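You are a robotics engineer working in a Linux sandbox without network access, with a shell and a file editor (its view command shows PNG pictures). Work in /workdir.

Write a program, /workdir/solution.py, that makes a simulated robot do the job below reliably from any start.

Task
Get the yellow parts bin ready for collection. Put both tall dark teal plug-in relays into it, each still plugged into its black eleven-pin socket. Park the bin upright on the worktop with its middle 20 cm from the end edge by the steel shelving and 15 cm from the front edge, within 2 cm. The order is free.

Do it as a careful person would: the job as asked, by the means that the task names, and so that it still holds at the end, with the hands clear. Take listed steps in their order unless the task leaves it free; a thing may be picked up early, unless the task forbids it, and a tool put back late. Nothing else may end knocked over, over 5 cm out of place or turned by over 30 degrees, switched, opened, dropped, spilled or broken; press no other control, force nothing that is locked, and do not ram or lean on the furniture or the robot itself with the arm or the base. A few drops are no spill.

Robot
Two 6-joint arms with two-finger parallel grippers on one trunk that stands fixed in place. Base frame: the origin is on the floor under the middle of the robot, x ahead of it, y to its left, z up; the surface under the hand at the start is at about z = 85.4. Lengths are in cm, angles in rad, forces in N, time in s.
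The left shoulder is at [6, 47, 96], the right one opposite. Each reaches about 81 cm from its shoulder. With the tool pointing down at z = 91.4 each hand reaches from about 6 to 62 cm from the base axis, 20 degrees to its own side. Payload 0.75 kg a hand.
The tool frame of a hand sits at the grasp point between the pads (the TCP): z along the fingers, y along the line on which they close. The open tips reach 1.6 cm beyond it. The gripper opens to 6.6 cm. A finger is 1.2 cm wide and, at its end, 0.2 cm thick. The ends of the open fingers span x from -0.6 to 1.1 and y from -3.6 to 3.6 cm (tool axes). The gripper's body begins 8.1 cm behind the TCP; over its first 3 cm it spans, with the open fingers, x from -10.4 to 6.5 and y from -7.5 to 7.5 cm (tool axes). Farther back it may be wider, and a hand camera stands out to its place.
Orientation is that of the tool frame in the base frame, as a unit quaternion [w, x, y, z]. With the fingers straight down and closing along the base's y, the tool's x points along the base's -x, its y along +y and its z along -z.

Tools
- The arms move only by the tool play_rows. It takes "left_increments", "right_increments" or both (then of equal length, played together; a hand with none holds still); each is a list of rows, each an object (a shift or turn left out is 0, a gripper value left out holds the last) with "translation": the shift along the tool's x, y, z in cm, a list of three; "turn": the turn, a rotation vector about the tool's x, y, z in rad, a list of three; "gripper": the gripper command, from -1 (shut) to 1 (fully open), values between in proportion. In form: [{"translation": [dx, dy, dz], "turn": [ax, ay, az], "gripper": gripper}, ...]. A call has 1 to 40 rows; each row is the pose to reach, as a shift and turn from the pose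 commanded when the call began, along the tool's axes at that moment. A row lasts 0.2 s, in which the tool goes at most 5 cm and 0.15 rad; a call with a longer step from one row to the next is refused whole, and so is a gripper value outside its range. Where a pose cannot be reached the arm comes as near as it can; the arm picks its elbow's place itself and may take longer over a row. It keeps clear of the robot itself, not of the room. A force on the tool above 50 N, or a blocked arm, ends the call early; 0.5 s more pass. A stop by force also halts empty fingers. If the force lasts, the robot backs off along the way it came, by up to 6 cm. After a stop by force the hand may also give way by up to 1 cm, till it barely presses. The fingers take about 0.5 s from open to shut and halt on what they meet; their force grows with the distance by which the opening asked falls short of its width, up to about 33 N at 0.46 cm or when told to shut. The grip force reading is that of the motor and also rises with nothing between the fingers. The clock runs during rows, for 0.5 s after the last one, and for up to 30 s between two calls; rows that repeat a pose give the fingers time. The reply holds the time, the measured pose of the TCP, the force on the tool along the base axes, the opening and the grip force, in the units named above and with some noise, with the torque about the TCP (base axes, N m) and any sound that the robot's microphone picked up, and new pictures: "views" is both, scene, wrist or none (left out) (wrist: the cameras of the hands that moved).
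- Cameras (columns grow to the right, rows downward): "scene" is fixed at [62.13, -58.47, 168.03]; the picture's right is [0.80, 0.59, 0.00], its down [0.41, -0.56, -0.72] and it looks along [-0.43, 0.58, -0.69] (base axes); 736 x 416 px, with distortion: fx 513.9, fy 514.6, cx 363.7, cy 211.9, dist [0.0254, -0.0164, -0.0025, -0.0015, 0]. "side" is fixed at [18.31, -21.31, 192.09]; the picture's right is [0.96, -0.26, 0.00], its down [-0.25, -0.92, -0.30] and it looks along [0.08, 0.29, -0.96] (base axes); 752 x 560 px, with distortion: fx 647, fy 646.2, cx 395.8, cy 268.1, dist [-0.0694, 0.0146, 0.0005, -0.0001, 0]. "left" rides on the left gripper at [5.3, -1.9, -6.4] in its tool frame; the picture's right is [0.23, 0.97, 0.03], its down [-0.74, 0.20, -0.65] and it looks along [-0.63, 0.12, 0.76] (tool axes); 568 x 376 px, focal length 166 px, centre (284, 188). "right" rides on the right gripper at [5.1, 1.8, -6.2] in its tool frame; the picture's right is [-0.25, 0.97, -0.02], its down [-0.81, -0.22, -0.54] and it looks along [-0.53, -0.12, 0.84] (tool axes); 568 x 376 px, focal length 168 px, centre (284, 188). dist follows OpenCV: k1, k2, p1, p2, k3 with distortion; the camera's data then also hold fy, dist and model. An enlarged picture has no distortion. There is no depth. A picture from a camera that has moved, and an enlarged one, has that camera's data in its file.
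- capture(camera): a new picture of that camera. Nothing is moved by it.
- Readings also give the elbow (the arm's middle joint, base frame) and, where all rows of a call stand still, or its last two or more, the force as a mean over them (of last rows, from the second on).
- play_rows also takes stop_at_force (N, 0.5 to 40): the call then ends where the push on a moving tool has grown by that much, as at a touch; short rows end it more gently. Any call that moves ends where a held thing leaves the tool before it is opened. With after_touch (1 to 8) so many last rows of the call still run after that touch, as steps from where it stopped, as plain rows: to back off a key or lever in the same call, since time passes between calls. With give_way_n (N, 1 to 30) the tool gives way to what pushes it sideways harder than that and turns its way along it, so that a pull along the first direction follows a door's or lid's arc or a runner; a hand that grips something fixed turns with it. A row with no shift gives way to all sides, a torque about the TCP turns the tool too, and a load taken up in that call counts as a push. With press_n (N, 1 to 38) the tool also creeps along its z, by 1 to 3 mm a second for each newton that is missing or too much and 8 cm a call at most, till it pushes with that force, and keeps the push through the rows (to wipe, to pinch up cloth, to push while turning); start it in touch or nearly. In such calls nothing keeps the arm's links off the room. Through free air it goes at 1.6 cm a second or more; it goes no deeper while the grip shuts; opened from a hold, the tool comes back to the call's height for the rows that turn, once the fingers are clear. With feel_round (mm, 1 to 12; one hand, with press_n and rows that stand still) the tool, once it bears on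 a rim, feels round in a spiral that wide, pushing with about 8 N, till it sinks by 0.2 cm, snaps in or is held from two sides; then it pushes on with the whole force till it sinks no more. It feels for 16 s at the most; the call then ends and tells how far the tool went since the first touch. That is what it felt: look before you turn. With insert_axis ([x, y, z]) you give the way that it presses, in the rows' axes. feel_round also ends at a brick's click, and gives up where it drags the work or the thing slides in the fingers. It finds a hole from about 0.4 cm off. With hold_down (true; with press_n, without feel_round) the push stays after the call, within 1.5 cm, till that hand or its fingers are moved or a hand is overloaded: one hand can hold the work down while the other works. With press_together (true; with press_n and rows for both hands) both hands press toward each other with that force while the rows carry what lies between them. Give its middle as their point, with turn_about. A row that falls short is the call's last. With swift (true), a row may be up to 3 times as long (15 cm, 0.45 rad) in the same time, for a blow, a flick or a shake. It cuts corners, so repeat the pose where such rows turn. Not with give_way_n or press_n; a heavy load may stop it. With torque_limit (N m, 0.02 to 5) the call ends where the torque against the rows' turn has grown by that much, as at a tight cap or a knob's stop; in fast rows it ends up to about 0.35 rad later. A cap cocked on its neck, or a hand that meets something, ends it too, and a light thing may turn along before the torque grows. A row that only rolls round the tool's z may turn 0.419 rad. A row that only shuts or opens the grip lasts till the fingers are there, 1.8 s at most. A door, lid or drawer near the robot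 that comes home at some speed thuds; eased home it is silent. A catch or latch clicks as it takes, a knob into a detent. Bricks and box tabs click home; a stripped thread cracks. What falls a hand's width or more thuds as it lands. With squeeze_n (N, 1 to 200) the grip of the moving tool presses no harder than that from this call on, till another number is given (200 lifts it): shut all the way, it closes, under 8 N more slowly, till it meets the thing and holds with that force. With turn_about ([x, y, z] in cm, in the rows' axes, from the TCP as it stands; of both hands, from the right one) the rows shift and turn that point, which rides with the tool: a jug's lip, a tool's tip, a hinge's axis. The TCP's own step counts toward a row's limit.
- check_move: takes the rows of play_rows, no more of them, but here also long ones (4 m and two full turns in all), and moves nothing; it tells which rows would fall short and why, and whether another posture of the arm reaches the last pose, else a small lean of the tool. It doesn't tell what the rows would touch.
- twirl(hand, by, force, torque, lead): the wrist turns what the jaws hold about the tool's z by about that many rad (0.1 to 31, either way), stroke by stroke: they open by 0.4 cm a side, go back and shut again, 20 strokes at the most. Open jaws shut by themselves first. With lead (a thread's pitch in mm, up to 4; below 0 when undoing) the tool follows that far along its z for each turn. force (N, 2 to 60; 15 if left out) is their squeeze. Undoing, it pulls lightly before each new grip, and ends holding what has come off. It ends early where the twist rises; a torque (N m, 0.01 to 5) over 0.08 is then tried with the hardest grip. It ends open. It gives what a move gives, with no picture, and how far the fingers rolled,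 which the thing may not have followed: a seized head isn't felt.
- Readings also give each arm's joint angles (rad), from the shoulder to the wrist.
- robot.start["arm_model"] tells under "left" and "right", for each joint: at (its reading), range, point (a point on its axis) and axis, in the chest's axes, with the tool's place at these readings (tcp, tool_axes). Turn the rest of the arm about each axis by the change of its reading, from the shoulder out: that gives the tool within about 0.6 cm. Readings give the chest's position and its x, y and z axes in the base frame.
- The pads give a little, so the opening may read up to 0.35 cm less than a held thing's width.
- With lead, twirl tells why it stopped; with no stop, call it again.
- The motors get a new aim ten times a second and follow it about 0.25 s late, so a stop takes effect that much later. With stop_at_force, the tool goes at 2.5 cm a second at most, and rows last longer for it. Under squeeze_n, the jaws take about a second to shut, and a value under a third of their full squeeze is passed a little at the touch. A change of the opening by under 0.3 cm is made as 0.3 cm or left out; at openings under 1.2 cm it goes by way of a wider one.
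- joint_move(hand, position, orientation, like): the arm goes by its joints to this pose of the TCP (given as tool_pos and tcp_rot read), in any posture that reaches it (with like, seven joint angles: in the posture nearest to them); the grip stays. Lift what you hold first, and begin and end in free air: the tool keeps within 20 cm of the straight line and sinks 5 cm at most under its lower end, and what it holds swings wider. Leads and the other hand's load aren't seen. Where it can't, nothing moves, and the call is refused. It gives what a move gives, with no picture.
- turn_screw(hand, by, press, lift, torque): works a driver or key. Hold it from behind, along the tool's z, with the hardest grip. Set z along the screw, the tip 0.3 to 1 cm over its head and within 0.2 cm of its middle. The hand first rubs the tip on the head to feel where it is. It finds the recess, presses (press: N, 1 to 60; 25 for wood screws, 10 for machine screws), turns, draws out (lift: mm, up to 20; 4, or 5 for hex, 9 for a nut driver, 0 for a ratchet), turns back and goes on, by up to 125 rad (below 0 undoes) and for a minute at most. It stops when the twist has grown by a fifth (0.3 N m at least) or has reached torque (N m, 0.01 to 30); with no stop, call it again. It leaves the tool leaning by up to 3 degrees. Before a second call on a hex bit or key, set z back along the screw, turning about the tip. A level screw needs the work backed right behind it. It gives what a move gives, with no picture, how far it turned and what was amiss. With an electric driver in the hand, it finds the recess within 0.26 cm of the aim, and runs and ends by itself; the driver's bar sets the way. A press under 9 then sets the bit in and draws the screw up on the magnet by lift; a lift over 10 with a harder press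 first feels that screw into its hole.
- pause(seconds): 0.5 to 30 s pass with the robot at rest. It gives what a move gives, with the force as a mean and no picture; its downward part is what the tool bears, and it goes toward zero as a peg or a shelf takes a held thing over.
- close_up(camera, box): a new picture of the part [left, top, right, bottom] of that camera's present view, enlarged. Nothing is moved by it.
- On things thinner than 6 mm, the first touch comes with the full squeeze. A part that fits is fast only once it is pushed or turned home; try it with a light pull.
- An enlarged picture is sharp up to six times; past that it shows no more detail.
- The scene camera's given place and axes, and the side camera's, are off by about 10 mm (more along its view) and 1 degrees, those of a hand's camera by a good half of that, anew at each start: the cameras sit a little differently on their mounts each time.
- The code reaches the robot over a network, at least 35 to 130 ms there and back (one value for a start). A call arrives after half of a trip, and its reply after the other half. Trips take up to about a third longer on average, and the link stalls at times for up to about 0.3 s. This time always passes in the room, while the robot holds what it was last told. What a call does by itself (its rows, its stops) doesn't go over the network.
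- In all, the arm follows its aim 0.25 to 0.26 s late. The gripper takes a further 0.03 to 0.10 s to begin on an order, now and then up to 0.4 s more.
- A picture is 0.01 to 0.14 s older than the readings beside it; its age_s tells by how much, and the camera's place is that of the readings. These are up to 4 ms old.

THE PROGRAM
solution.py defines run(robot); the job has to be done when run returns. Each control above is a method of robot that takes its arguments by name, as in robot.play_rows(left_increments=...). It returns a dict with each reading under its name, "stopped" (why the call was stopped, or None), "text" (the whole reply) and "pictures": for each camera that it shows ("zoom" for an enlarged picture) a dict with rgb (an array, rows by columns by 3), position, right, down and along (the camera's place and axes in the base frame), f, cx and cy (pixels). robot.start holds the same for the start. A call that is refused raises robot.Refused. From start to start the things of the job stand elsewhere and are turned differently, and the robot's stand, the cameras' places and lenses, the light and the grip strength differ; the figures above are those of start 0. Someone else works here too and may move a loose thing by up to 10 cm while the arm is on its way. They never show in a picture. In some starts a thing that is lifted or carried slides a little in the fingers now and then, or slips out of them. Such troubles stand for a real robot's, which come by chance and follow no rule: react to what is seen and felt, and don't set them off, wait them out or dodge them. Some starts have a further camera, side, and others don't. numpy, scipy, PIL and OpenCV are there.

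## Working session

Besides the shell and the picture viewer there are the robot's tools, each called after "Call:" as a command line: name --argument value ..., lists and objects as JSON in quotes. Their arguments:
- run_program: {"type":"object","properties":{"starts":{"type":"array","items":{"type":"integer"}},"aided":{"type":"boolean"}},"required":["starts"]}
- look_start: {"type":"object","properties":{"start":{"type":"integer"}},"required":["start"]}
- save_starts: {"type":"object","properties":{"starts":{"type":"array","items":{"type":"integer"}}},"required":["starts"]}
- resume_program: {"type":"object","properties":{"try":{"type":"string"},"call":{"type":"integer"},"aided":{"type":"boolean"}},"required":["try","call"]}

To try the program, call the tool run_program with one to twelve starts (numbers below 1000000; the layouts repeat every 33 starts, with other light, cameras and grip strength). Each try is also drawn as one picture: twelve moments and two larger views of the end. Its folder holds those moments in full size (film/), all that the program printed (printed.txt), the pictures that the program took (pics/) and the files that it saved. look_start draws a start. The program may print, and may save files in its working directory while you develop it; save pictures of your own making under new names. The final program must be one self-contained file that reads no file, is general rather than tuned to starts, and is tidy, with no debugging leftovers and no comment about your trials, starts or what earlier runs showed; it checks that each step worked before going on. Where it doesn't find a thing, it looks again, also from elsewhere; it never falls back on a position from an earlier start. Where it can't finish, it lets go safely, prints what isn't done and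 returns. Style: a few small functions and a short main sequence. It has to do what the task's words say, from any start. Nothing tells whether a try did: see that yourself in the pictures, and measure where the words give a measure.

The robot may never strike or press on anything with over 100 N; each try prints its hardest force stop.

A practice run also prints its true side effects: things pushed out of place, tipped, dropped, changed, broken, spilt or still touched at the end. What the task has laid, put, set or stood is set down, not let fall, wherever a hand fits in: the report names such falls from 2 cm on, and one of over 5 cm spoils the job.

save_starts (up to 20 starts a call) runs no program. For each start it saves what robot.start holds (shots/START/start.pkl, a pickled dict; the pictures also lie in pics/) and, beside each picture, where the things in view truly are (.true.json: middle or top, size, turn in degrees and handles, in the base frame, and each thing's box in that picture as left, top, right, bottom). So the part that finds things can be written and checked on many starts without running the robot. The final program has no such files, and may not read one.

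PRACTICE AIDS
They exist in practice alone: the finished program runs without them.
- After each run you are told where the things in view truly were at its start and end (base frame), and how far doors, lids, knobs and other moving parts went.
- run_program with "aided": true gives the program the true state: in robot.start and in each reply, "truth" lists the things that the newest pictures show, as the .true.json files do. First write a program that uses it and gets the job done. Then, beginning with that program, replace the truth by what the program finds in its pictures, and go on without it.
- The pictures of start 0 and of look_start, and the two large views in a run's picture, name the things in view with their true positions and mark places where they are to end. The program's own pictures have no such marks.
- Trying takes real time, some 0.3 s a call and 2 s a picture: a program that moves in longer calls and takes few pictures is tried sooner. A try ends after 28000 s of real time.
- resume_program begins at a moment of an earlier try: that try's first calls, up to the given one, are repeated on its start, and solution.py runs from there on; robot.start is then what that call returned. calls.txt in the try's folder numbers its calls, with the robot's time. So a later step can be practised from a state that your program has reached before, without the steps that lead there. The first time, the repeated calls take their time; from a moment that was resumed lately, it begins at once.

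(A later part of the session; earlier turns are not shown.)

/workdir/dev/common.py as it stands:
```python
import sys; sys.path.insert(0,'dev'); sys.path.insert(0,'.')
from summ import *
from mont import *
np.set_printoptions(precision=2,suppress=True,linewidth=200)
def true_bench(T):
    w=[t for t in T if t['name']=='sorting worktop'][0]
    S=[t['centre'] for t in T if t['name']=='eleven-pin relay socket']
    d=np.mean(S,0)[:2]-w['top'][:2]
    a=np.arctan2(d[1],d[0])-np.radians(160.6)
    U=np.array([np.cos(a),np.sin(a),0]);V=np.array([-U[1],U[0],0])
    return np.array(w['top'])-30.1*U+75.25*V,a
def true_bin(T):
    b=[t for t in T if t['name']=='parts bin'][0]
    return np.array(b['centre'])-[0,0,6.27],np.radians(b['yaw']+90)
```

View /tmp/a.png

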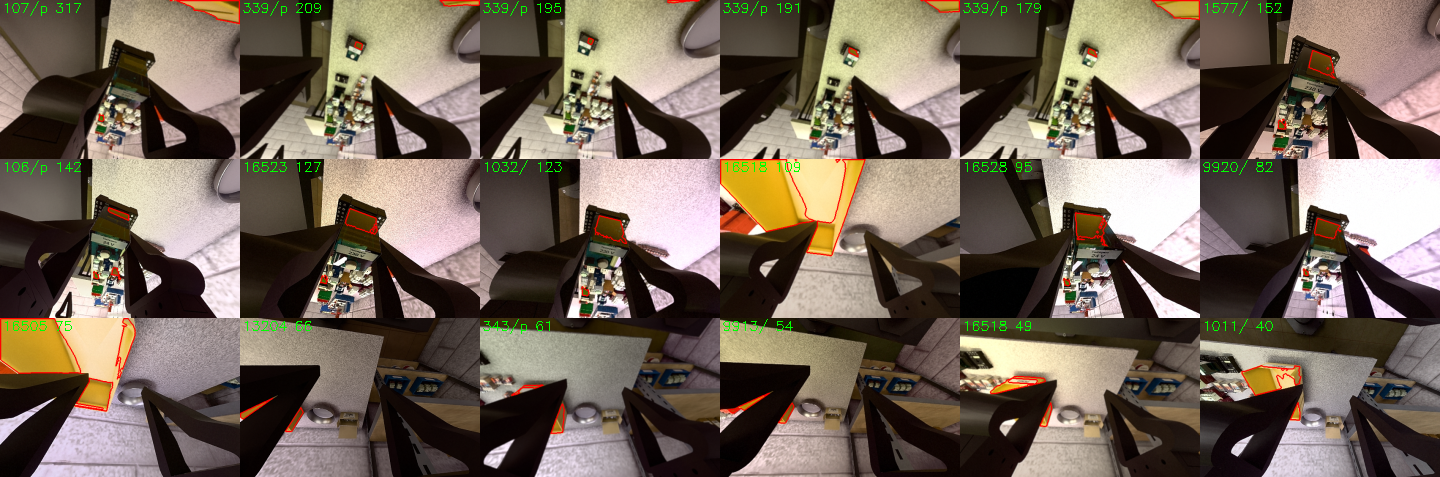

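```bash
cd /workdir && sed -n 1,400p dev/main.py
```

```text
"""Park the yellow bin and put both teal relays, with their sockets, into it.

The left hand slides the bin to its place. No hand reaches both the relays and that place, so the
right hand stands each relay on the bare worktop between the arms and the left one takes it on.
Lengths are in cm, angles in rad.
"""
from functools import partial
from itertools import product

import cv2
import numpy as np
from scipy import ndimage
from scipy.optimize import least_squares, minimize
from scipy.spatial.transform import Rotation

UP = np.array([0.0, 0.0, 1.0])

# The hand; points are in its tool frame.
TOOL_LENGTH, WRIST_REACH, OPEN, LEFT_LEAN = 20.0, 59.5, 6.6, 0.2
FINGERTIP = np.array([0.85, 3.35, 1.6])
FINGER_HULL = np.array([[x, y, z] for xs, ys, z in (((-0.9, 1.4), (3.1, 3.8), 1.8), ((-2.6, 2.4), (3.1, 6.2), -4.5),
                                                    ((-4, 0), (3.1, 7.5), -7)) for x in xs for y in ys])
LOAD_HULL = np.array([[x, y, z] for x in (-3, 3) for y in (-3.8, 3.8) for z in (-2, 7)])

# The worktop's frame is at its front corner by the shelving, with x to the back and y to the left.
ROUGH_TOP_Z, CLEAR_Z = 85.2, 105.0
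WORKTOP = np.array([[0, -200, -3], [80, 0, 0]])
PARK, ASIDE = (15.0, -20.0, 0.0), (15.0, -12.0, 0.0)

# The bin's frame is under its middle, with x from its low front to its back.
BIN_WALL, BIN_RIM, WALL_WIDTHS = 7.25, 12.5, (0.1, 1.2)
BIN = np.array([[-11.6, -BIN_WALL, 0], [11.6, BIN_WALL, BIN_RIM]])

# The frame of a relay's top is at its middle, with x along the socket and y toward the label.
RELAY_HEIGHT, STANDING_GRIP, LYING_GRIP, RELAY_WIDTHS = 8.1, 6.4, 3.3, (2.9, 4.1)
RELAY_HULL = np.array([[x, y, z] for x in (-2.2, 2.2) for y in (-2.2, 2.2) for z in (0.3, -6)])
BUTTON = np.array([0, -0.5, 0.4])


class NotDone(Exception):
    """A step that could not be finished."""


class Pose:
    """A place and a turn about the vertical."""

    def __init__(self, at, yaw):
        self.at, self.yaw = np.array(at, float), float(yaw)
        cos, sin = np.cos(yaw), np.sin(yaw)
        self.axes = np.array([[cos, sin, 0], [-sin, cos, 0], [0, 0, 1]])

    def point(self, *local):
        return self.at + np.array(local) @ self.axes

    def local(self, points):
        return (points - self.at) @ self.axes.T


class Relay(Pose):
    """Where to grip a relay and the heading across which the fingers close."""

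    def __init__(self, at, yaw, lying):
        super().__init__(at, yaw)
        self.lying = lying


def grid(xs, ys, z):
    return np.stack(np.broadcast_arrays(xs[:, None], ys[None, :], float(z)), axis=-1)


def apart(a, b):
    """Level distance between two points."""
    return np.hypot(*(a - b)[:2])


def at_height(point, z):
    return np.array([point[0], point[1], z], float)


def nearest_angle(angle, near, period):
    return angle + period * round((near - angle) / period)


def downward(yaw, lean=0.0):
    """Fingers down and closing across the heading yaw, their tips leaning out along it."""
    return Rotation.from_euler("ZY", [yaw, np.pi - lean])


def miss(eye, rays, corners):
    """How far each ray passes outside the box with these two corners; negative where it hits."""
    i, j = [1, 2, 0], [2, 0, 1]
    size, half = np.abs(rays) + 1e-9, (corners[1] - corners[0]) / 2
    gap = np.abs(np.cross(eye - corners.mean(0), rays)) - half[i] * size[:, j] - half[j] * size[:, i]
    return (gap / np.hypot(size[:, i], size[:, j])).max(-1)


class View:
    """A picture from a hand's camera; clear marks what the fingers and their load do not hide."""

    def __init__(self, picture, arm):
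        self.rgb = cv2.GaussianBlur(np.asarray(picture["rgb"], np.float32), (0, 0), 0.7)
        self.hand = arm.at
        self.at = np.array(picture["position"]) + arm.turn.apply(arm.camera_shift)
        self.axes = np.array([picture[name] for name in ("right", "down", "along")], float)
        self.f, self.centre = picture["f"], np.array([picture["cx"], picture["cy"]]) - 0.5
        self.clear = np.ones(self.rgb.shape[:2], np.uint8)
        for side in (-1, 1):
            self.hide(arm.at + arm.turn.apply((FINGER_HULL - [0, (OPEN - arm.gap) / 2, 0]) * [1, side, 1]))
        if arm.opening == 0:
            self.hide(arm.at + arm.turn.apply(LOAD_HULL))

    def hide(self, hull):
        cv2.fillConvexPoly(self.clear, cv2.convexHull(self.pixels(hull).astype(np.int32)), 0)

    def rays(self, pixels):
        rays = np.c_[(pixels - self.centre) / self.f, np.ones(len(pixels))] @ self.axes
        return rays / np.linalg.norm(rays, axis=1, keepdims=True)

    def pixels(self, points):
        seen = (points - self.at) @ self.axes.T
        return seen[..., :2] / np.maximum(seen[..., 2:], 0.1) * self.f + self.centre

    def sample(self, image, points, outside=0.0):
        where = np.clip(self.pixels(points), -9, 9999).astype(np.float32)
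        return cv2.remap(image, where, None, cv2.INTER_LINEAR, borderValue=(outside,) * 4)


class Arm:
    """One arm. Its joints are soft, so the hand (at, turn) rests a little off its command (aim, aim_turn)."""

    def __init__(self, robot, side):
        self.robot, self.side = robot, side
        self.shoulder = np.add(robot.start["chest position"], robot.start["arm_model"][side]["point"][1])
        self.opening, self.camera_shift = OPEN, np.zeros(3)
        self.read(robot.start)
        self.aim, self.aim_turn = self.at, self.turn
        self.first_view, self.first_turn = View(robot.start["pictures"][side], self), self.turn

    def read(self, reply):
        self.at = np.array(reply[f"{self.side}_tool_pos"])
        self.turn = Rotation.from_quat(np.roll(reply[f"{self.side}_tcp_rot"], -1))
        self.gap, self.squeeze = reply[f"{self.side}_finger_gap"], reply[f"{self.side}_grip_force"]

    def play(self, rows, **options):
        rows = [dict(row, gripper=2 * self.opening / OPEN - 1) for row in rows]
        reply = self.robot.play_rows(**{f"{self.side}_increments": rows}, **options)
        self.read(reply)
        if reply["stopped"] or "press_n" in options or np.linalg.norm(self.aim - self.at) > 3:
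            self.aim, self.aim_turn = self.at, self.turn
        return not reply["stopped"]

    def holds(self, widths=(0.1, OPEN)):
        return self.opening == 0 and widths[0] < self.gap < widths[1] and self.squeeze > 3

    def open(self, opening):
        self.opening = opening
        self.play([{}] * 2)

    def go(self, to, turn=None, step=3.5, **options):
        """One smooth straight move of at most step a row. False if it was stopped."""
        turn = self.aim_turn if turn is None else turn
        way, twist = self.aim_turn.inv().apply(to - self.aim), (self.aim_turn.inv() * turn).as_rotvec()
        steps = max(np.linalg.norm(way) / step, np.linalg.norm(twist) / 0.14)
        if steps < 0.01:
            return True
        count = min(40, 2 + int(np.pi / 2 * steps))
        parts = (1 - np.cos(np.arange(1, count + 1) * np.pi / count)) / 2
        self.aim, self.aim_turn = np.array(to, float), turn
        rows = [{"translation": (way * part).tolist(), "turn": (twist * part).tolist()} for part in parts]
        return self.play(rows, **options)

    def lower(self, to, turn=None):
        """Go down in short steps till the readings are at a place. False if something is in the way.

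        The joints' friction hides a light touch in the force, so it is told by the hand staying behind.
        """
        for _ in range(20):
            before, rest_of_way = self.at, np.linalg.norm(to - self.at)
            free = rest_of_way > 0.3 and self.go(self.aim + (to - self.at) * min(1, 1.5 / rest_of_way), turn, step=1.5)
            if not free or np.linalg.norm(self.at - before) < 0.45:
                break
        return np.linalg.norm(to - self.at) < 1

    def heading(self, point):
        return np.arctan2(*(point - self.shoulder)[1::-1])

    def reaches(self, point, turn):
        return np.linalg.norm(point - turn.apply(TOOL_LENGTH * UP) - self.shoulder) < WRIST_REACH

    def drawn_in(self, point, turn):
        """The point, or the next one toward the shoulder at its height that the hand reaches."""
        way = np.linspace(point, at_height(self.shoulder, point[2]), 200)
        return next((p for p in way if self.reaches(p, turn)), point)

    def rise(self, z):
        return self.aim[2] > z - 0.5 or self.go(self.drawn_in(at_height(self.aim, z), self.aim_turn))

    def carry(self, to, turn):
        """Go all the way up to a place's height, then across to it, or as near as the arm reaches."""
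        return self.rise(to[2]) and self.go(self.drawn_in(to, turn), turn)

    def travel(self, to, turn):
        """Go to a place, or as near as the arm reaches: up first, then across, then down."""
        if not self.rise(min(to[2], CLEAR_Z)):
            return False
        over = self.drawn_in(at_height(to, min(self.aim[2], CLEAR_Z)), turn)
        if over[2] > to[2] + 2 and apart(over, self.at) > 3 and not self.go(over, turn):
            return False
        return self.go(self.drawn_in(to, turn), turn)

    def look(self, point=None, zoom=2.0):
        """A new picture; given a point, the part round it, enlarged."""
        if point is None:
            return View(self.robot.capture(camera=self.side)["pictures"][self.side], self)
        first = self.first_view
        middle = first.pixels(first.hand + (self.first_turn * self.turn.inv()).apply(point - self.at))
        size = np.array(first.rgb.shape[1::-1])
        corner = np.clip(middle - size / zoom / 2, 0, size - size / zoom)
        box = [int(edge) for edge in (*corner, *(corner + size / zoom))]
        return View(self.robot.close_up(camera=self.side, box=box)["pictures"]["zoom"], self)

    def look_from(self, place, turn):
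        self.travel(np.array(place, float), turn)
        return self.look()


class Cell:
    """The arms, and what is known of the work: the poses of the worktop and the bin, and where relays were let go."""

    def __init__(self, robot):
        self.left, self.right = Arm(robot, "left"), Arm(robot, "right")
        self.worktop, self.bin, self.let_go_at = None, None, []


# ---------------------------------------------------------------- seeing

def camera_shift(arm, views):
    """Where the camera truly sits on the hand, from the open fingertips: they are dark in every view."""
    plane = grid(np.arange(-4, 4, 0.04), np.arange(-8, 8, 0.04), FINGERTIP[2])
    brightest = np.max([view.rgb.max(-1) for view in views], axis=0)
    dark = views[-1].sample(brightest, arm.at + plane @ arm.turn.as_matrix().T, 255) < 75
    patches, _ = ndimage.label(ndimage.binary_opening(dark, iterations=2))
    tips = []
    for side in (-1, 1):
        half = side * plane[..., 1] > 0
        finger = plane[half & (patches == np.bincount(patches[half], minlength=2)[1:].argmax() + 1)]
        if not len(finger):
            return None
        tips.append(finger[np.argmax(finger[:, 0] - 0.7 * side * finger[:, 1])])
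    span = tips[1] - tips[0]
    eye = arm.turn.inv().apply(views[-1].at - arm.at)
    shift = FINGERTIP * [1, 0, 1] + (eye - np.mean(tips, axis=0)) * 2 * FINGERTIP[1] / span[1] - eye
    return shift if abs(span[0]) < 0.4 and np.linalg.norm(shift) < 3 else None


def bin_masks(view):
    """The large, strongly yellow patches of a picture, and their convex hulls."""
    warm = view.rgb[..., :2].min(-1)
    yellow = warm - view.rgb[..., 2]
    strong = max(90, np.percentile(yellow, 99.5))
    patches, _ = ndimage.label(ndimage.binary_opening(yellow > 0.42 * strong))
    patches *= ndimage.binary_opening(yellow > 0.36 * warm)  # Pale yellow may be the worktop in warm light.
    large = np.flatnonzero(np.bincount(patches[(yellow > 0.7 * strong) & (patches > 0)]) > 100)
    hulls = np.zeros(patches.shape, np.uint8)
    for patch in large:
        cv2.fillConvexPoly(hulls, cv2.convexHull(np.argwhere(patches == patch)[:, ::-1].astype(np.int32)), 1)
    return np.isin(patches, large), hulls > 0


def bin_outline(view, box):
    """Rays along the bin's upper outline. Its outer walls mirror the worktop, so its foot is left out."""
    patches, hulls = bin_masks(view)
    edge = patches & ~ndimage.binary_erosion(patches) & ~ndimage.binary_erosion(hulls, iterations=3)
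    rays = view.rays(np.argwhere(edge & ndimage.binary_erosion(view.clear, iterations=3))[:, ::-1])
    return rays[miss(box.local(view.at), rays @ box.axes.T, BIN * [1, 1, 0]) > 0.5]


def rough_bin(views, near, spread):
    """The pose within spread of a guess at which the bin covers the yellow of the views best, or None."""
    samples = [(view.at, view.rays(14 * np.argwhere(view.clear[::14, ::14])[:, ::-1]),
                bin_masks(view)[1][::14, ::14][view.clear[::14, ::14] > 0]) for view in views]
    steps, best = np.arange(-4, 5), near
    for stride, twist in ((spread / 4, 0.2), (1.5, 0.1), (0.5, 0.03)):
        places, tried = best.at + grid(steps * stride, steps * stride, 0).reshape(-1, 3), []
        for yaw in best.yaw + twist * steps:
            axes = Pose(UP, yaw).axes
            wrong = 0.1 * np.linalg.norm(places - near.at, axis=1) + 3 * abs(yaw - near.yaw)
            for eye, rays, yellow in samples:
                gap = miss(((eye - places) @ axes.T)[:, None], rays @ axes.T, BIN)
                wrong += np.clip(np.where(yellow, gap, -0.5 * gap), 0, 2).sum(1)
            tried.append((wrong.min(), Pose(places[wrong.argmin()], yaw)))
        wrong, best = min(tried, key=lambda t: t[0])
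    return best if wrong < 0.5 * (sum(yellow.sum() for *_, yellow in samples) - 15) else None


def edge_points(view, frame, across, along):
    """Points on the straight edge, roughly along a frame's y, at which the pale worktop begins."""
    across, along = np.arange(*across, 0.2), np.arange(*along, 0.4)
    points = frame.at + grid(across, along, 0) @ frame.axes
    grey = np.log(view.sample(view.rgb.min(-1), points, np.nan) + 20)
    rise = np.nan_to_num(ndimage.gaussian_filter(grey, (1.5, 1), order=(1, 0), truncate=2.5))
    columns = np.arange(len(along))
    slants = np.round(np.outer(np.arange(-0.5, 0.5, 0.01), columns - columns.mean())).astype(int)
    lines = np.clip(np.arange(len(across))[:, None, None] + slants, 3, len(across) - 4).reshape(-1, len(along))
    line = lines[np.clip(rise[lines, columns], 0, 0.15).sum(1).argmax()]
    rows = line + rise[line + np.arange(-3, 4)[:, None], columns].argmax(0) - 3
    return points[rows, columns][(rise[rows, columns] > 0.06) & (np.abs(rows - line) < 3)]


def worktop_edges(view):
    """A rough pose of the worktop and rays along its front and end edges, or None."""
    front = edge_points(view, Pose(ROUGH_TOP_Z * UP, 0), (8, 46), (-5, 38))
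    if len(front) < 30:
        return None
    slope, offset = np.polyfit(front[:, 1], front[:, 0], 1)
    frame = Pose([offset, 0, ROUGH_TOP_Z], -np.arctan(slope) - np.pi / 2)
    end = edge_points(view, frame, (-64, -28), (0.5, 24))
    if len(end) < 20:
        return None
    corner = frame.point(np.median(frame.local(end)[:, 0]), 0, 0)
    return Pose(corner, frame.yaw + np.pi / 2), view.rays(view.pixels(np.vstack([front, end])))


def fit_boxes(views, sizes, poses, outlines, z_weight):
    """Fit boxes that share a level to their outlines in each view, along with each view's own error.

    Gives their poses, or None if the outlines do not bear them out.
    """
    def unpack(x):
        places = x[1:1 + 3 * len(poses)].reshape(-1, 3)
        return [Pose([*p[:2], x[0]], p[2]) for p in places], x[1 + places.size:].reshape(-1, 6)

    def misses(x):
        fitted, errors = unpack(x)
        turns = Rotation.from_rotvec(errors[:, :3]).as_matrix()
        eyes = [view.hand + error[3:] + turn @ (view.at - view.hand) for view, error, turn in zip(views, errors, turns)]
        return [np.concatenate([miss(pose.local(eye), rays @ turn.T @ pose.axes.T, size)
                                for eye, turn, rays in zip(eyes, turns, outline)])
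                for size, pose, outline in zip(sizes, fitted, outlines)]

    def cost(x, scale):
        errors = unpack(x)[1]
        shared = errors.mean(0) * [1, 1, 1, 0, 0, 0]
        doubts = np.r_[np.ravel((errors - shared) * [50, 50, 50, 3, 3, 3]), shared[:3] * [20, 20, 12]]
        return np.r_[scale * np.arctan(np.concatenate(misses(x)) / scale), doubts, (x - guess) * weights]

    x = guess = np.r_[poses[0].at[2], np.ravel([[*p.at[:2], p.yaw] for p in poses]), np.zeros(6 * len(views))]
    weights = np.r_[z_weight, np.full(len(x) - 1, 0.1)]
    for scale in (2, 0.7, 0.3):
        x = least_squares(cost, x, args=(scale,), x_scale="jac", ftol=1e-4, max_nfev=40).x
    if abs(x[0] - guess[0]) < 3 and all(np.sum(np.abs(m) < 0.4) > max(40, 0.6 * len(m)) for m in misses(x)):
        return unpack(x)[0]


def see_bin(view, near):
    """The bin's pose from one close view, or None."""
    box = rough_bin([view], near, 12)
    poses = box and fit_boxes([view], [BIN], [box], [[bin_outline(view, box)]], 6)
    return poses and poses[0]


def top_pattern():
    """Points round the white button and label of a relay's top, from the button, and steps outward from them."""
    angles = np.arange(16) * np.pi / 8
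    ring = np.c_[np.cos(angles), np.sin(angles), 0 * angles]
    points, outward = [BUTTON + 0.5 * ring], [0.22 * ring]
    for side in (-1, 1):
        points += [np.linspace([-1.3, 1.06 + side * 0.48, 0], [1.3, 1.06 + side * 0.48, 0], 8),
                   np.linspace([side * 1.5, 0.76, 0], [side * 1.5, 1.36, 0], 8)]
        outward += [np.tile([0, 0.12 * side, 0], (8, 1)), np.tile([0.12 * side, 0, 0], (8, 1))]
    return np.vstack(points) - BUTTON, np.vstack(outward)


def top_match(view, grey, buttons, axes, width=1.0, strict=1.0):
    """How well a relay's top shows for each place of its button and each set of axes; 1 at best."""
    points, outward = top_pattern()
    probes = buttons[..., None, :] + np.vstack([points - width * outward, points + width * outward]) @ axes
    values = view.sample(grey, probes.reshape(len(buttons), -1, 3), 4)
    inner, outer = np.moveaxis(values.reshape(len(buttons), -1, 2, 6, 8), 2, 0)
    contrast = np.tanh(3 * (inner - outer))
    contrast = np.maximum(contrast, -0.7 * contrast).mean(-1)  # A lamp's glare may outshine the white.
    return contrast.mean(-1) - strict * (0.3 * (contrast.mean(-1) - contrast.min(-1)) + inner.std((-1, -2)))


def refine_tops(view, grey, buttons, yaws):
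    """The best matches near rough ones, and their poses. The pattern's size tells the height.

    The pattern may tilt, as the hand does against its readings.
    """
    random, rows = np.random.default_rng(0), np.arange(len(buttons))
    rays = (buttons - view.at) / np.linalg.norm(buttons - view.at, axis=1, keepdims=True)
    best = np.c_[buttons, yaws, 0 * yaws, 0 * yaws]
    for size in np.geomspace(1, 0.1, 20):
        steps = size * random.normal(size=(50, 7)) * [0.08, 0.08, 0, 0.07, 0.1, 0.1, 1]
        steps[0] = 0
        tried = best[:, None] + steps[:, :6]
        tried[..., :3] += steps[:, 6:] * rays[:, None]
        axes = Rotation.from_euler("zxy", tried[..., 3:].reshape(-1, 3)).inv().as_matrix().reshape(len(rows), -1, 3, 3)
        match, sharp = (top_match(view, grey, tried[..., :3], axes, width) for width in (1, 0.4))
        choice = (match + sharp - 2 * np.sum(tried[..., 4:] ** 2, axis=-1)).argmax(1)
```

```bash
cd /workdir && sed -n 400,800p dev/main.py
```

```text
        choice = (match + sharp - 2 * np.sum(tried[..., 4:] ** 2, axis=-1)).argmax(1)
        best, matches = tried[rows, choice], match[rows, choice]
    return [(match, Pose(Pose(x[:3], x[3]).point(*-BUTTON), x[3])) for match, x in zip(matches, best)]


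def top_candidates(view, near, radius):
    """Matches and poses of the likeliest relay tops round a point at about their height, the best first."""
    grey = np.log(view.rgb.min(-1) + 25)
    span = np.arange(-radius, radius, 0.1)
    points = near + grid(span, span, BUTTON[2])
    spots = -ndimage.gaussian_laplace(view.sample(grey, points, 4), 3.2)
    spots[spots < ndimage.maximum_filter(spots, 7)] = 0
    rays = points.reshape(-1, 3)[np.argsort(-spots, axis=None)[:120]] - view.at
    buttons = view.at + (rays[:, None] * np.geomspace(0.82, 1.18, 7)[:, None]).reshape(-1, 3)
    yaws = np.arange(-np.pi, np.pi, np.pi / 24)
    match = top_match(view, grey, buttons[:, None], np.array([Pose(UP, yaw).axes for yaw in yaws]), 1.5, 0)
    likely = np.argsort(-match.max(1))[:30]
    tops = refine_tops(view, grey, buttons[likely], yaws[match[likely].argmax(1)])
    return sorted(tops, key=lambda top: 0.02 * (top[1].at[2] - near[2]) ** 2 - top[0])


def lying_candidate(view, worktop, near, radius):
    """Match and pose of the likeliest relay on its side: a teal body with free flanks on a black socket."""
    span = np.arange(-radius - 5, radius + 5, 0.2)
    points = at_height(near, worktop.at[2]) + grid(span, span, LYING_GRIP)
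    back, along, _ = np.moveaxis(worktop.local(points), -1, 0)
    seen = view.sample(view.clear, points) * (back > 0.5) * (along < -8)
    pale = np.percentile(view.rgb[view.clear > 0], 75, axis=0)
    red, green, blue = np.moveaxis(view.sample(view.rgb, points) / pale, -1, 0)
    dark = np.clip(2 - 5 * np.maximum(red, green), -1, 1) * seen
    teal = np.clip(3 * (np.minimum(green, blue) - red) / (green + 0.03), 0, 1) * seen * (blue < 1.6 * green)
    offsets, tried = grid(*[np.linspace(-5, 5, 51)] * 2, 0), []
    for yaw in np.arange(-np.pi, np.pi, np.pi / 36):
        x, y, _ = np.moveaxis(Pose(0 * UP, yaw).local(offsets), -1, 0)
        long, wide = np.abs(x - 1) < 2.8, np.abs(y) < 1.75
        parts = (long & wide, (np.abs(x + 3) < 1.2) & wide,
                 long & wide & (np.abs(y) > 1.1), long & ~wide & (np.abs(y) < 2.8))
        body, socket, sides, flanks = (part / part.sum() for part in parts)
        colour = cv2.filter2D(teal, -1, body - socket)
        match = (0.4 * colour + 0.2 * cv2.filter2D(dark, -1, socket + sides - flanks)) * (colour > 0.1)
        tried.append((match.max(), Relay(points.reshape(-1, 3)[match.argmax()], yaw, True)))
    return max(tried, key=lambda t: t[0])


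def see_relays(view, worktop, near, radius, may_lie):
    """The relays that show round a point.

    A standing one is to be gripped along its socket, whose ends keep other things away from the fingers.
    """
    top_z = max(near[2] - STANDING_GRIP, worktop.at[2]) + RELAY_HEIGHT
    relays = []
    for match, top in top_candidates(view, at_height(near, top_z), radius):
        is_new = all(apart(top.at, relay.at) > 2.5 for relay in relays)
        if is_new and match > (0.62 if apart(top.at, near) < 2 else 0.76) and abs(top.at[2] - top_z) < 3.5:
            relays.append(Relay(top.point(0, 0, STANDING_GRIP - RELAY_HEIGHT), top.yaw + np.pi / 2, False))
            view.hide(top.at + RELAY_HULL @ top.axes)
    if may_lie:
        match, relay = lying_candidate(view, worktop, near, radius)
        if match > (0.35 if apart(relay.at, near) < 10 else 0.45):
            relays.append(relay)
    return relays


# ---------------------------------------------------------------- moves for all steps

def rest(arm):
    """Take a hand up and to its own side, out of the other's way."""
    side = np.sign(arm.shoulder[1])
    place = np.array([24, side * 31, ROUGH_TOP_Z + 27])
    if np.linalg.norm(place - arm.aim) > 1:
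        arm.travel(place, downward(-side * 0.5))


def close_in(arm, thing, grip, see, heights, steady):
    """Come down over a thing till two looks in a row agree. Gives its pose, or None."""
    height = heights[0]
    for _ in range(7):
        place, turn = grip(thing)
        last, thing = thing, arm.travel(place + height * UP, turn) and see(thing)
        if not thing or not arm.reaches(*grip(thing)):
            return None
        if height == heights[1] and np.all(np.abs(thing.local(last.at)[:2]) < steady):
            return thing
        height = heights[1] if apart(last.at, thing.at) < 3 else heights[0]
    return None


def pinch(arm, place, turn, opening=OPEN):
    """Go down to a place and shut the fingers. If they land on something they open, which edges it aside."""
    arm.opening = opening
    arrived = arm.lower(place, turn)
    arm.open(0 if arrived else OPEN)
    return arrived


def set_down(arm):
    """Press what the hand holds down lightly till it rests."""
    before = np.inf
    while arm.holds() and before - arm.at[2] > 0.5:
        before = arm.at[2]
        arm.play([{}] * 10, press_n=5, insert_axis=arm.aim_turn.inv().apply(-UP).tolist())


def let_go(arm):
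    """Open the fingers no wider than needed and draw them out upward."""
    arm.open(min(OPEN, max(5, arm.gap + 1)))
    arm.rise(min(arm.at[2] + 6, CLEAR_Z))
    arm.opening = OPEN
    arm.rise(CLEAR_Z)


# ---------------------------------------------------------------- getting ready

def calibrate(arm, outlooks):
    """Look from one place after another till the fingertips stand out from what lies behind them."""
    views = [arm.first_view]
    for place, yaw in outlooks:
        views.append(arm.look_from(place, downward(yaw, 0.1)))
        shift = camera_shift(arm, views) if len(views) > 2 else None
        if shift is not None:
            arm.camera_shift = shift
            return


def get_ready(cell):
    """Draw the left hand back from the shelving; find where the cameras sit, and the worktop's corner."""
    left, right = cell.left, cell.right
    if left.at[1] > 30:
        left.go(np.array([20, *left.at[1:]]))
        left.go(np.array([20, 26, left.at[2]]))
    rest(right)
    calibrate(left, [((26, 7, 114), 0), ((27, 24, 117), -0.4), ((32, 14, 112), -0.2)])
    calibrate(right, [((36, -14, 110), 0.7), ((30, -12, 111), 0.3), ((38, -20, 112), 0.9)])
    for place in ((24, 26, 116), (18, 32, 115), (32, 18, 114)):
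        edges = worktop_edges(left.look_from(place, downward(0)))
        if edges:
            cell.worktop = edges[0]
            return
    raise NotDone("the worktop's corner was not found")


# ---------------------------------------------------------------- the bin

def survey(cell):
    """Measure the worktop and the bin together, in views over the corner and along the front edge."""
    rest(cell.right)
    worktop = cell.worktop
    for back, height in ((4, 27), (-1, 30), (8, 25)):
        views = [cell.left.look_from(worktop.point(back, y, height), downward(worktop.yaw + yaw))
                 for y, yaw in ((-9, -0.2), (-22, -0.15), (-39, 0))]
        edges = [worktop_edges(view) for view in views]
        box = rough_bin(views, Pose(worktop.point(20, -30, 0), worktop.yaw), 22)
        if box and sum(map(bool, edges)) >= 2:
            outlines = [[e[1] if e else np.empty((0, 3)) for e in edges], [bin_outline(view, box) for view in views]]
            poses = fit_boxes(views, (WORKTOP, BIN), (worktop, box), outlines, 1.2)
            if poses:
                cell.worktop, cell.bin = poses
                return
    raise NotDone("the bin or the worktop's edges could not be measured")


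def wall_grip(arm, box):
    """Place and turn for pinching the near side wall, as close to its middle as the arm reaches."""
    side = np.sign(box.local(arm.shoulder)[1])
    grips = [(box.point(along, side * BIN_WALL, BIN_RIM - 1.3), downward(box.yaw, lean))
             for along, lean in ((0, 0), (0, 0.25), (-4, 0.25), (-8, 0.25), (-8, 0.5), (-8, 0.7))]
    return next(((place, turn) for place, turn in grips if arm.reaches(place + 6 * UP, turn)), grips[-1])


def slide_bin(arm, box, goal):
    """Slide the pinched bin toward the front till it is level with the goal, then along to it."""
    held, turn, z = box.local(arm.at), arm.aim_turn, arm.aim[2]
    offset = goal.local(box.at)
    stops = [Pose(goal.point(0, offset[1], 0), goal.yaw)] if offset[0] > 1.5 and abs(offset[1]) > 3 else []
    for stop in [box, *stops, goal]:
        place, new_turn = at_height(stop.point(*held), z + 1.2), Rotation.from_euler("z", stop.yaw - box.yaw) * turn
        if not arm.holds(WALL_WIDTHS) or not arm.go(place, new_turn, step=1.5):
            return
    arm.go(at_height(arm.aim + place - arm.at, z), step=1)


def move_bin(arm, box, goal):
    """Pinch the bin's wall, slide the bin to a goal and let go."""
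    seen = close_in(arm, box, partial(wall_grip, arm), lambda last: see_bin(arm.look(), last),
                    heights=(14, 6), steady=(2.5, 0.8))
    if seen and pinch(arm, *wall_grip(arm, seen)):
        # The survey shares its errors with the goal, so it counts unless the bin has moved far since.
        slide_bin(arm, box if apart(seen.at, box.at) < 5 else seen, goal)
    arm.open(OPEN)
    arm.rise(CLEAR_Z)


def park_bin(cell, place=PARK, within=1.2):
    """Move the bin till a survey finds it at a place on the worktop."""
    for tries_left in range(6, -1, -1):
        survey(cell)
        goal = Pose(cell.worktop.point(*place), cell.worktop.yaw)
        if apart(cell.bin.at, goal.at) < (within if tries_left > 2 else 1.6):
            return
        if tries_left and cell.left.reaches(*wall_grip(cell.left, cell.bin)):
            move_bin(cell.left, cell.bin, goal)
        elif tries_left:
            rest(cell.left)
            move_bin(cell.right, cell.bin, Pose(goal.point(0, goal.local(cell.bin.at)[1], 0), goal.yaw))
    raise NotDone("the bin is not at its place")


def view_into_bin(cell):
    """A view down into the bin, wherever it stands by now."""
    for _ in range(4):
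        last = cell.bin
        view = cell.left.look_from(last.point(1, 0, BIN_RIM + 15), downward(last.yaw, -0.1))
        cell.bin = see_bin(view, last)
        if not cell.bin:
            survey(cell)
        elif apart(cell.bin.at, last.at) < 3:
            return view
    raise NotDone("the bin was lost from sight")


def look_into_bin(cell):
    """The area in the bin that is not yellow, and a free place on its floor."""
    view = view_into_bin(cell)
    floor = grid(np.linspace(-10, 10, 101), np.linspace(-6, 6, 61), RELAY_HEIGHT / 2)
    points = cell.bin.at + floor @ cell.bin.axes
    red, green, blue = np.moveaxis(view.sample(view.rgb, points), -1, 0)
    yellow = (np.minimum(red, green) - blue) / (red + 20)
    taken = (yellow < 0.5 * np.median(yellow)) | (red < 0.3 * np.median(red))
    taken = ndimage.binary_opening(taken & (view.sample(view.clear, points) > 0))
    room = 0.2 * ndimage.distance_transform_edt(~taken) if taken.any() else np.full(taken.shape, 9.0)
    merit = np.minimum(room, 5) - 0.3 * np.abs(np.abs(floor[..., 0]) - 4.5) + 0.02 * floor[..., 0]
    merit[(np.abs(floor[..., 0]) > 6.5) | (np.abs(floor[..., 1]) > 0.1)] = -9
    return taken.sum() * 0.2 ** 2, Pose(points.reshape(-1, 3)[merit.argmax()], cell.bin.yaw)


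# ---------------------------------------------------------------- the relays

def relays_round(cell, place, may_lie):
    """Look down at a place with the nearer hand. Gives the relays there that are outside the bin."""
    arm, other = sorted((cell.left, cell.right), key=lambda arm: apart(arm.shoulder, place))
    place = at_height(place, cell.worktop.at[2] + STANDING_GRIP)
    rest(other)
    arm.travel(place + 19 * UP, downward(0))
    return outside_bin(cell, see_relays(arm.look(place), cell.worktop, place, 20, may_lie))


def outside_bin(cell, relays):
    return [relay for relay in relays if np.any(np.abs(cell.bin.local(relay.at))[:2] > BIN[1, :2])]


def find_relay(cell):
    """The relay nearest to the bin's end of the worktop, round where one was let go or else along the front."""
    searches = [([place + [5, -4, 0], place + [0, 4, 0]], True) for place in cell.let_go_at[:-3:-1]]
    searches += [([cell.worktop.point(back, y - cell.worktop.at[1], 0)], may_lie)
                 for may_lie, back, y in product((bool(searches), True), (10, 16), (-22, -4, 10, -42))]
    for places, may_lie in searches:
        relays = [relay for place in places for relay in relays_round(cell, place, may_lie)]
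        if relays:
            return max(relays, key=lambda relay: relay.at[1])
    raise NotDone("a relay was not found")


def relay_grip(arm, relay, lean):
    """Place and turn for gripping a relay; a standing one by its other faces if the arm reaches only those."""
    for period in (np.pi, np.pi if relay.lying else np.pi / 2):
        turn = downward(nearest_angle(relay.yaw, arm.heading(relay.at), period), lean)
        if arm.reaches(relay.at + 5.5 * UP, turn):
            break
    return relay.at, turn


def reaches_relay(arm, relay, lean, above=5.5):
    place, turn = relay_grip(arm, relay, lean)
    return arm.reaches(place + above * UP, turn)


def follow_relay(cell, arm, last):
    """The relay under the hand or one that stands in its way, else any in view, else None.

    Lamps glare on a relay's top, so the hand also looks from aside.
    """
    def merit(relay):
        return relay.at[1] - last.at[1] - 0.3 * apart(relay.at, last.at)

    over, relays = arm.aim, []
    for shift, point in product(((0, 0, 0), (3, 1, 2), (-5, 0, 2), (0, -2, 3)), (last.at, None)):
        arm.travel(over + shift, arm.aim_turn)
        relays += outside_bin(cell, see_relays(arm.look(point), cell.worktop, last.at, 15, last.lying))
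        if any(merit(relay) > -3 for relay in relays):
            break
    arm.travel(over, arm.aim_turn)
    return max(relays, key=merit, default=None)


def take_relay(cell, arm, relay, lean):
    """Grip a relay. One that has fallen over may lie close to other things, so the fingers go in less wide open."""
    grip, see = partial(relay_grip, arm, lean=lean), partial(follow_relay, cell, arm)
    for opening in (5.2, 4.5, 4.2) if relay.lying else (OPEN,):
        relay = relay and close_in(arm, relay, grip, see, heights=(13, 5.8), steady=(0.6, 0.6))
        if relay and pinch(arm, *grip(relay), opening):
            return arm.holds(RELAY_WIDTHS)
    return False


def relay_has_slid(arm):
    """Whether the held relay's top shows down at the fingertips."""
    match, top = top_candidates(arm.look(), arm.at - 0.8 * UP, 3)[0]
    return match > 0.7 and top.at[2] < arm.at[2] + 0.3


def bin_is_there(cell):
    """Whether the bin is still where it was. The left hand looks from over its front, as the load hides its back."""
    arm, box = cell.left, cell.bin
    over_front = at_height(box.point(-6, 0, 0), arm.aim[2])
    seen = arm.carry(over_front, downward(box.yaw, LEFT_LEAN)) and see_bin(arm.look(), box)
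    return bool(seen) and np.all(np.abs(box.local(seen.at)[:2]) < (3.5, 2)) and abs(seen.yaw - box.yaw) < 0.25


def move_relay(cell, arm, relay, target, lean, lift):
    """Set a relay down at a target, or back where it was if anything is amiss. False if it did not get there."""
    done = take_relay(cell, arm, relay, lean)
    if done:
        source, turn, end = arm.at, arm.aim_turn, at_height(target.at, arm.at[2])
        done = (arm.rise(source[2] + lift) and arm.holds(RELAY_WIDTHS) and not relay_has_slid(arm)
                and (arm is cell.right or bin_is_there(cell))
                and arm.carry(end + lift * UP, downward(target.yaw, lean))
                and arm.lower(end + 4 * UP) and arm.holds(RELAY_WIDTHS))
        if not done and arm.holds(RELAY_WIDTHS) and arm.carry(source + lift * UP, turn):
            arm.lower(source + 4 * UP)
        set_down(arm)
        done = done and arm.holds(RELAY_WIDTHS)
    cell.let_go_at.append(arm.at)
    let_go(arm)
    return bool(done)


def hand_over(cell, relay):
    """Set a relay down well back from the front edge, where the left hand reaches it. Gives it there, or None."""
    rest(cell.left)
    for back, lean, y in product(range(14, 5, -1), (0, 0.2, 0.35), (-42, -44, -40, -46, -48, -39)):
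        spot = Relay(at_height(cell.worktop.point(back, y, 0), relay.at[2]), cell.worktop.yaw + np.pi / 2, relay.lying)
        right_reaches = reaches_relay(cell.right, relay, lean) and reaches_relay(cell.right, spot, lean)
        if right_reaches and reaches_relay(cell.left, spot, LEFT_LEAN, above=9):
            return spot if move_relay(cell, cell.right, relay, spot, lean, lift=6.2) else None
    raise NotDone("a relay is out of reach")


def put_in_bin(cell, relay):
    """Lift a relay into the bin, which first makes room if it is too near. Whether the relay then shows in it."""
    rest(cell.right)
    covered, place = look_into_bin(cell)
    stand = ASIDE if cell.worktop.local(relay.at)[1] > PARK[1] - BIN_WALL - 9.5 else PARK
    if apart(cell.bin.at, cell.worktop.point(*stand)) > 3:
        park_bin(cell, stand)
        covered, place = look_into_bin(cell)
    move_relay(cell, cell.left, relay, place, LEFT_LEAN, lift=BIN_RIM + 5.5)
    return look_into_bin(cell)[0] > covered + 8


def load_relay(cell):
    """Get one more relay into the bin."""
    relay, cell.let_go_at = None, []
    for _ in range(12):
        relay = relay or find_relay(cell)
        if not reaches_relay(cell.left, relay, LEFT_LEAN):
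            relay = hand_over(cell, relay)
        elif put_in_bin(cell, relay):
            return
        else:
            relay = None
    raise NotDone("a relay is not in the bin")


def run(robot):
    cell = Cell(robot)
    to_do = [("finding the worktop", get_ready),
             ("parking the bin", partial(park_bin, within=0.9)),
             ("putting in the first relay", load_relay),
             ("putting in the second relay", load_relay),
             ("leaving the loaded bin at its place", park_bin)]
    for done, (_, step) in enumerate(to_do):
        try:
            step(cell)
        except (NotDone, robot.Refused) as problem:
            print(f"Not done: {', '.join(name for name, _ in to_do[done:])} ({problem}).")
            for arm in (cell.left, cell.right):
                set_down(arm)
                let_go(arm)
            return
```

```bash
cd /workdir && cat dev/t51.py; echo ------; cat dev/replay.py; echo ------; cat dev/goal.py; ls runs | tail -30
```

```text
import sys,json,glob,numpy as np,cv2
sys.path.insert(0,'dev')
import main as M
from main import *
from PIL import Image
class A: pass
def views(run,nums,shift=(0,0,0)):
    j0=json.load(open(f'runs/{run}/pics/000_left.json')); R0=downward(0)
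    ax0=R0.inv().apply(np.array([j0[k] for k in('right','down','along')]))
    out=[]
    for n in nums:
        j=json.load(open(f'runs/{run}/pics/{n:03d}_left.json')); j['rgb']=np.array(Image.open(f'runs/{run}/pics/{n:03d}_left.png').convert('RGB'))
        a=A(); a.turn=Rotation.align_vectors(np.array([j[k] for k in('right','down','along')]),ax0)[0]
        a.at=np.array(j['position'])-a.turn.apply([5.3,-1.9,-6.4]); a.camera_shift=np.array(shift,float); a.gap=a.opening=OPEN
        out.append(View(j,a))
    return out
f=lambda p: p and (p.at.round(1).tolist(),round(np.degrees(p.yaw)))
if __name__=='__main__':
    near=Pose([55.4,-0.5,85.1],np.radians(-4)); ims=[]
    ns=[int(p[-12:-9]) for p in sorted(glob.glob('runs/024_start16505/pics/*_left.png')) if json.load(open(p[:-3]+'json'))['position'][0]>36]
    for n,v in zip(ns,views('024_start16505',ns)):
        r=rough_bin([v],near,12); print(n,f(r),f(see_bin(v,near)))
        if len(ims)<4:
            p,h=bin_masks(v); im=v.rgb.copy(); im[~h]*=0.4; im[h&~p]*=0.75; im=im.astype(np.uint8)
            for q in v.pixels(v.at+bin_outline(v,r or near)): cv2.circle(im,tuple(int(t) for t in q),1,(255,0,0),-1)
            ims.append(cv2.resize(im,(400,265)))
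    Image.fromarray(np.hstack(ims)).save('/tmp/a.png')
    v=views('024_start16505',[26])[0]; print([v.rgb[y,x].round().tolist() for x,y in((100,50),(230,80),(270,60),(300,40),(230,190),(400,50))])
------
import sys,pickle,re
sys.path.insert(0,'dev')
from common import *
from main import *
class FakeRobot:
    def __init__(s,start): s.start=start
def load(run):
    L=pickle.load(open(f'runs/{run}/log.pkl','rb')); out=open(f'runs/{run}/out.txt').read()
    R=FakeRobot(L[0][2]); arms={s:Arm(R,s) for s in('left','right')}
    for s,v in re.findall(r'camera_shift \((\w+).*-> \[(.*)\]',out): arms[s].camera_shift=np.array(v.split(),float)
    V={}; T={}; cur={}
    for n,(name,k,r) in enumerate(L):
        for s,a in arms.items():
            if s+'_tool_pos' in r: a.read(r)
        T[n]=r.get('truth')
        if name in('capture','close_up'):
            V[n]=View(r['pictures']['zoom' if name=='close_up' else k['camera']],arms[k['camera']]); V[n].side=k["camera"]; V[n].turn=arms[k["camera"]].turn; V[n].n=n
    return L,V,T,out
def draw(im,view,pts,col,k=1):
    for p in view.pixels(np.array(pts)): cv2.circle(im,(int(round((p[0]+.5)*k-.5)),int(round((p[1]+.5)*k-.5))),1,col,-1)
------
import sys,json,glob,pickle,numpy as np
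# usage: start:binx,biny ... ; the goal comes from the saved truth of the same layout
sys.path.insert(0,'dev')
def goal(top,S):
    d=np.mean(S,0)[:2]-top[:2]; a=np.arctan2(d[1],d[0])-np.radians(160.6)
    U=np.array([np.cos(a),np.sin(a)]); V=np.array([-U[1],U[0]]); return top[:2]-15.1*U+55.25*V,U,V
for l in sys.stdin:
    n,*v=l.split(); v=np.array(v,float).reshape(-1,2); g,U,V=goal(v[2],v[:2]); e=v[3]-g
    print(n,'goal',g.round(1),'from front %.1f, from end %.1f, off %.1f'%(15+e@U,20-e@V,np.hypot(*e)))
020_start9924
020_start9928
020_start9932
021_start7262
021_start9900
022_start9900
023_start13204
023_start13206
023_start13208
023_start13210
023_start13212
023_start13214
023_start13216
023_start13219
023_start13222
023_start13225
023_start13227
023_start13230
024_start16500
024_start16503
024_start16505
024_start16506
024_start16509
024_start16511
024_start16514
024_start16518
024_start16523
024_start16526
024_start16528
024_start16531
```

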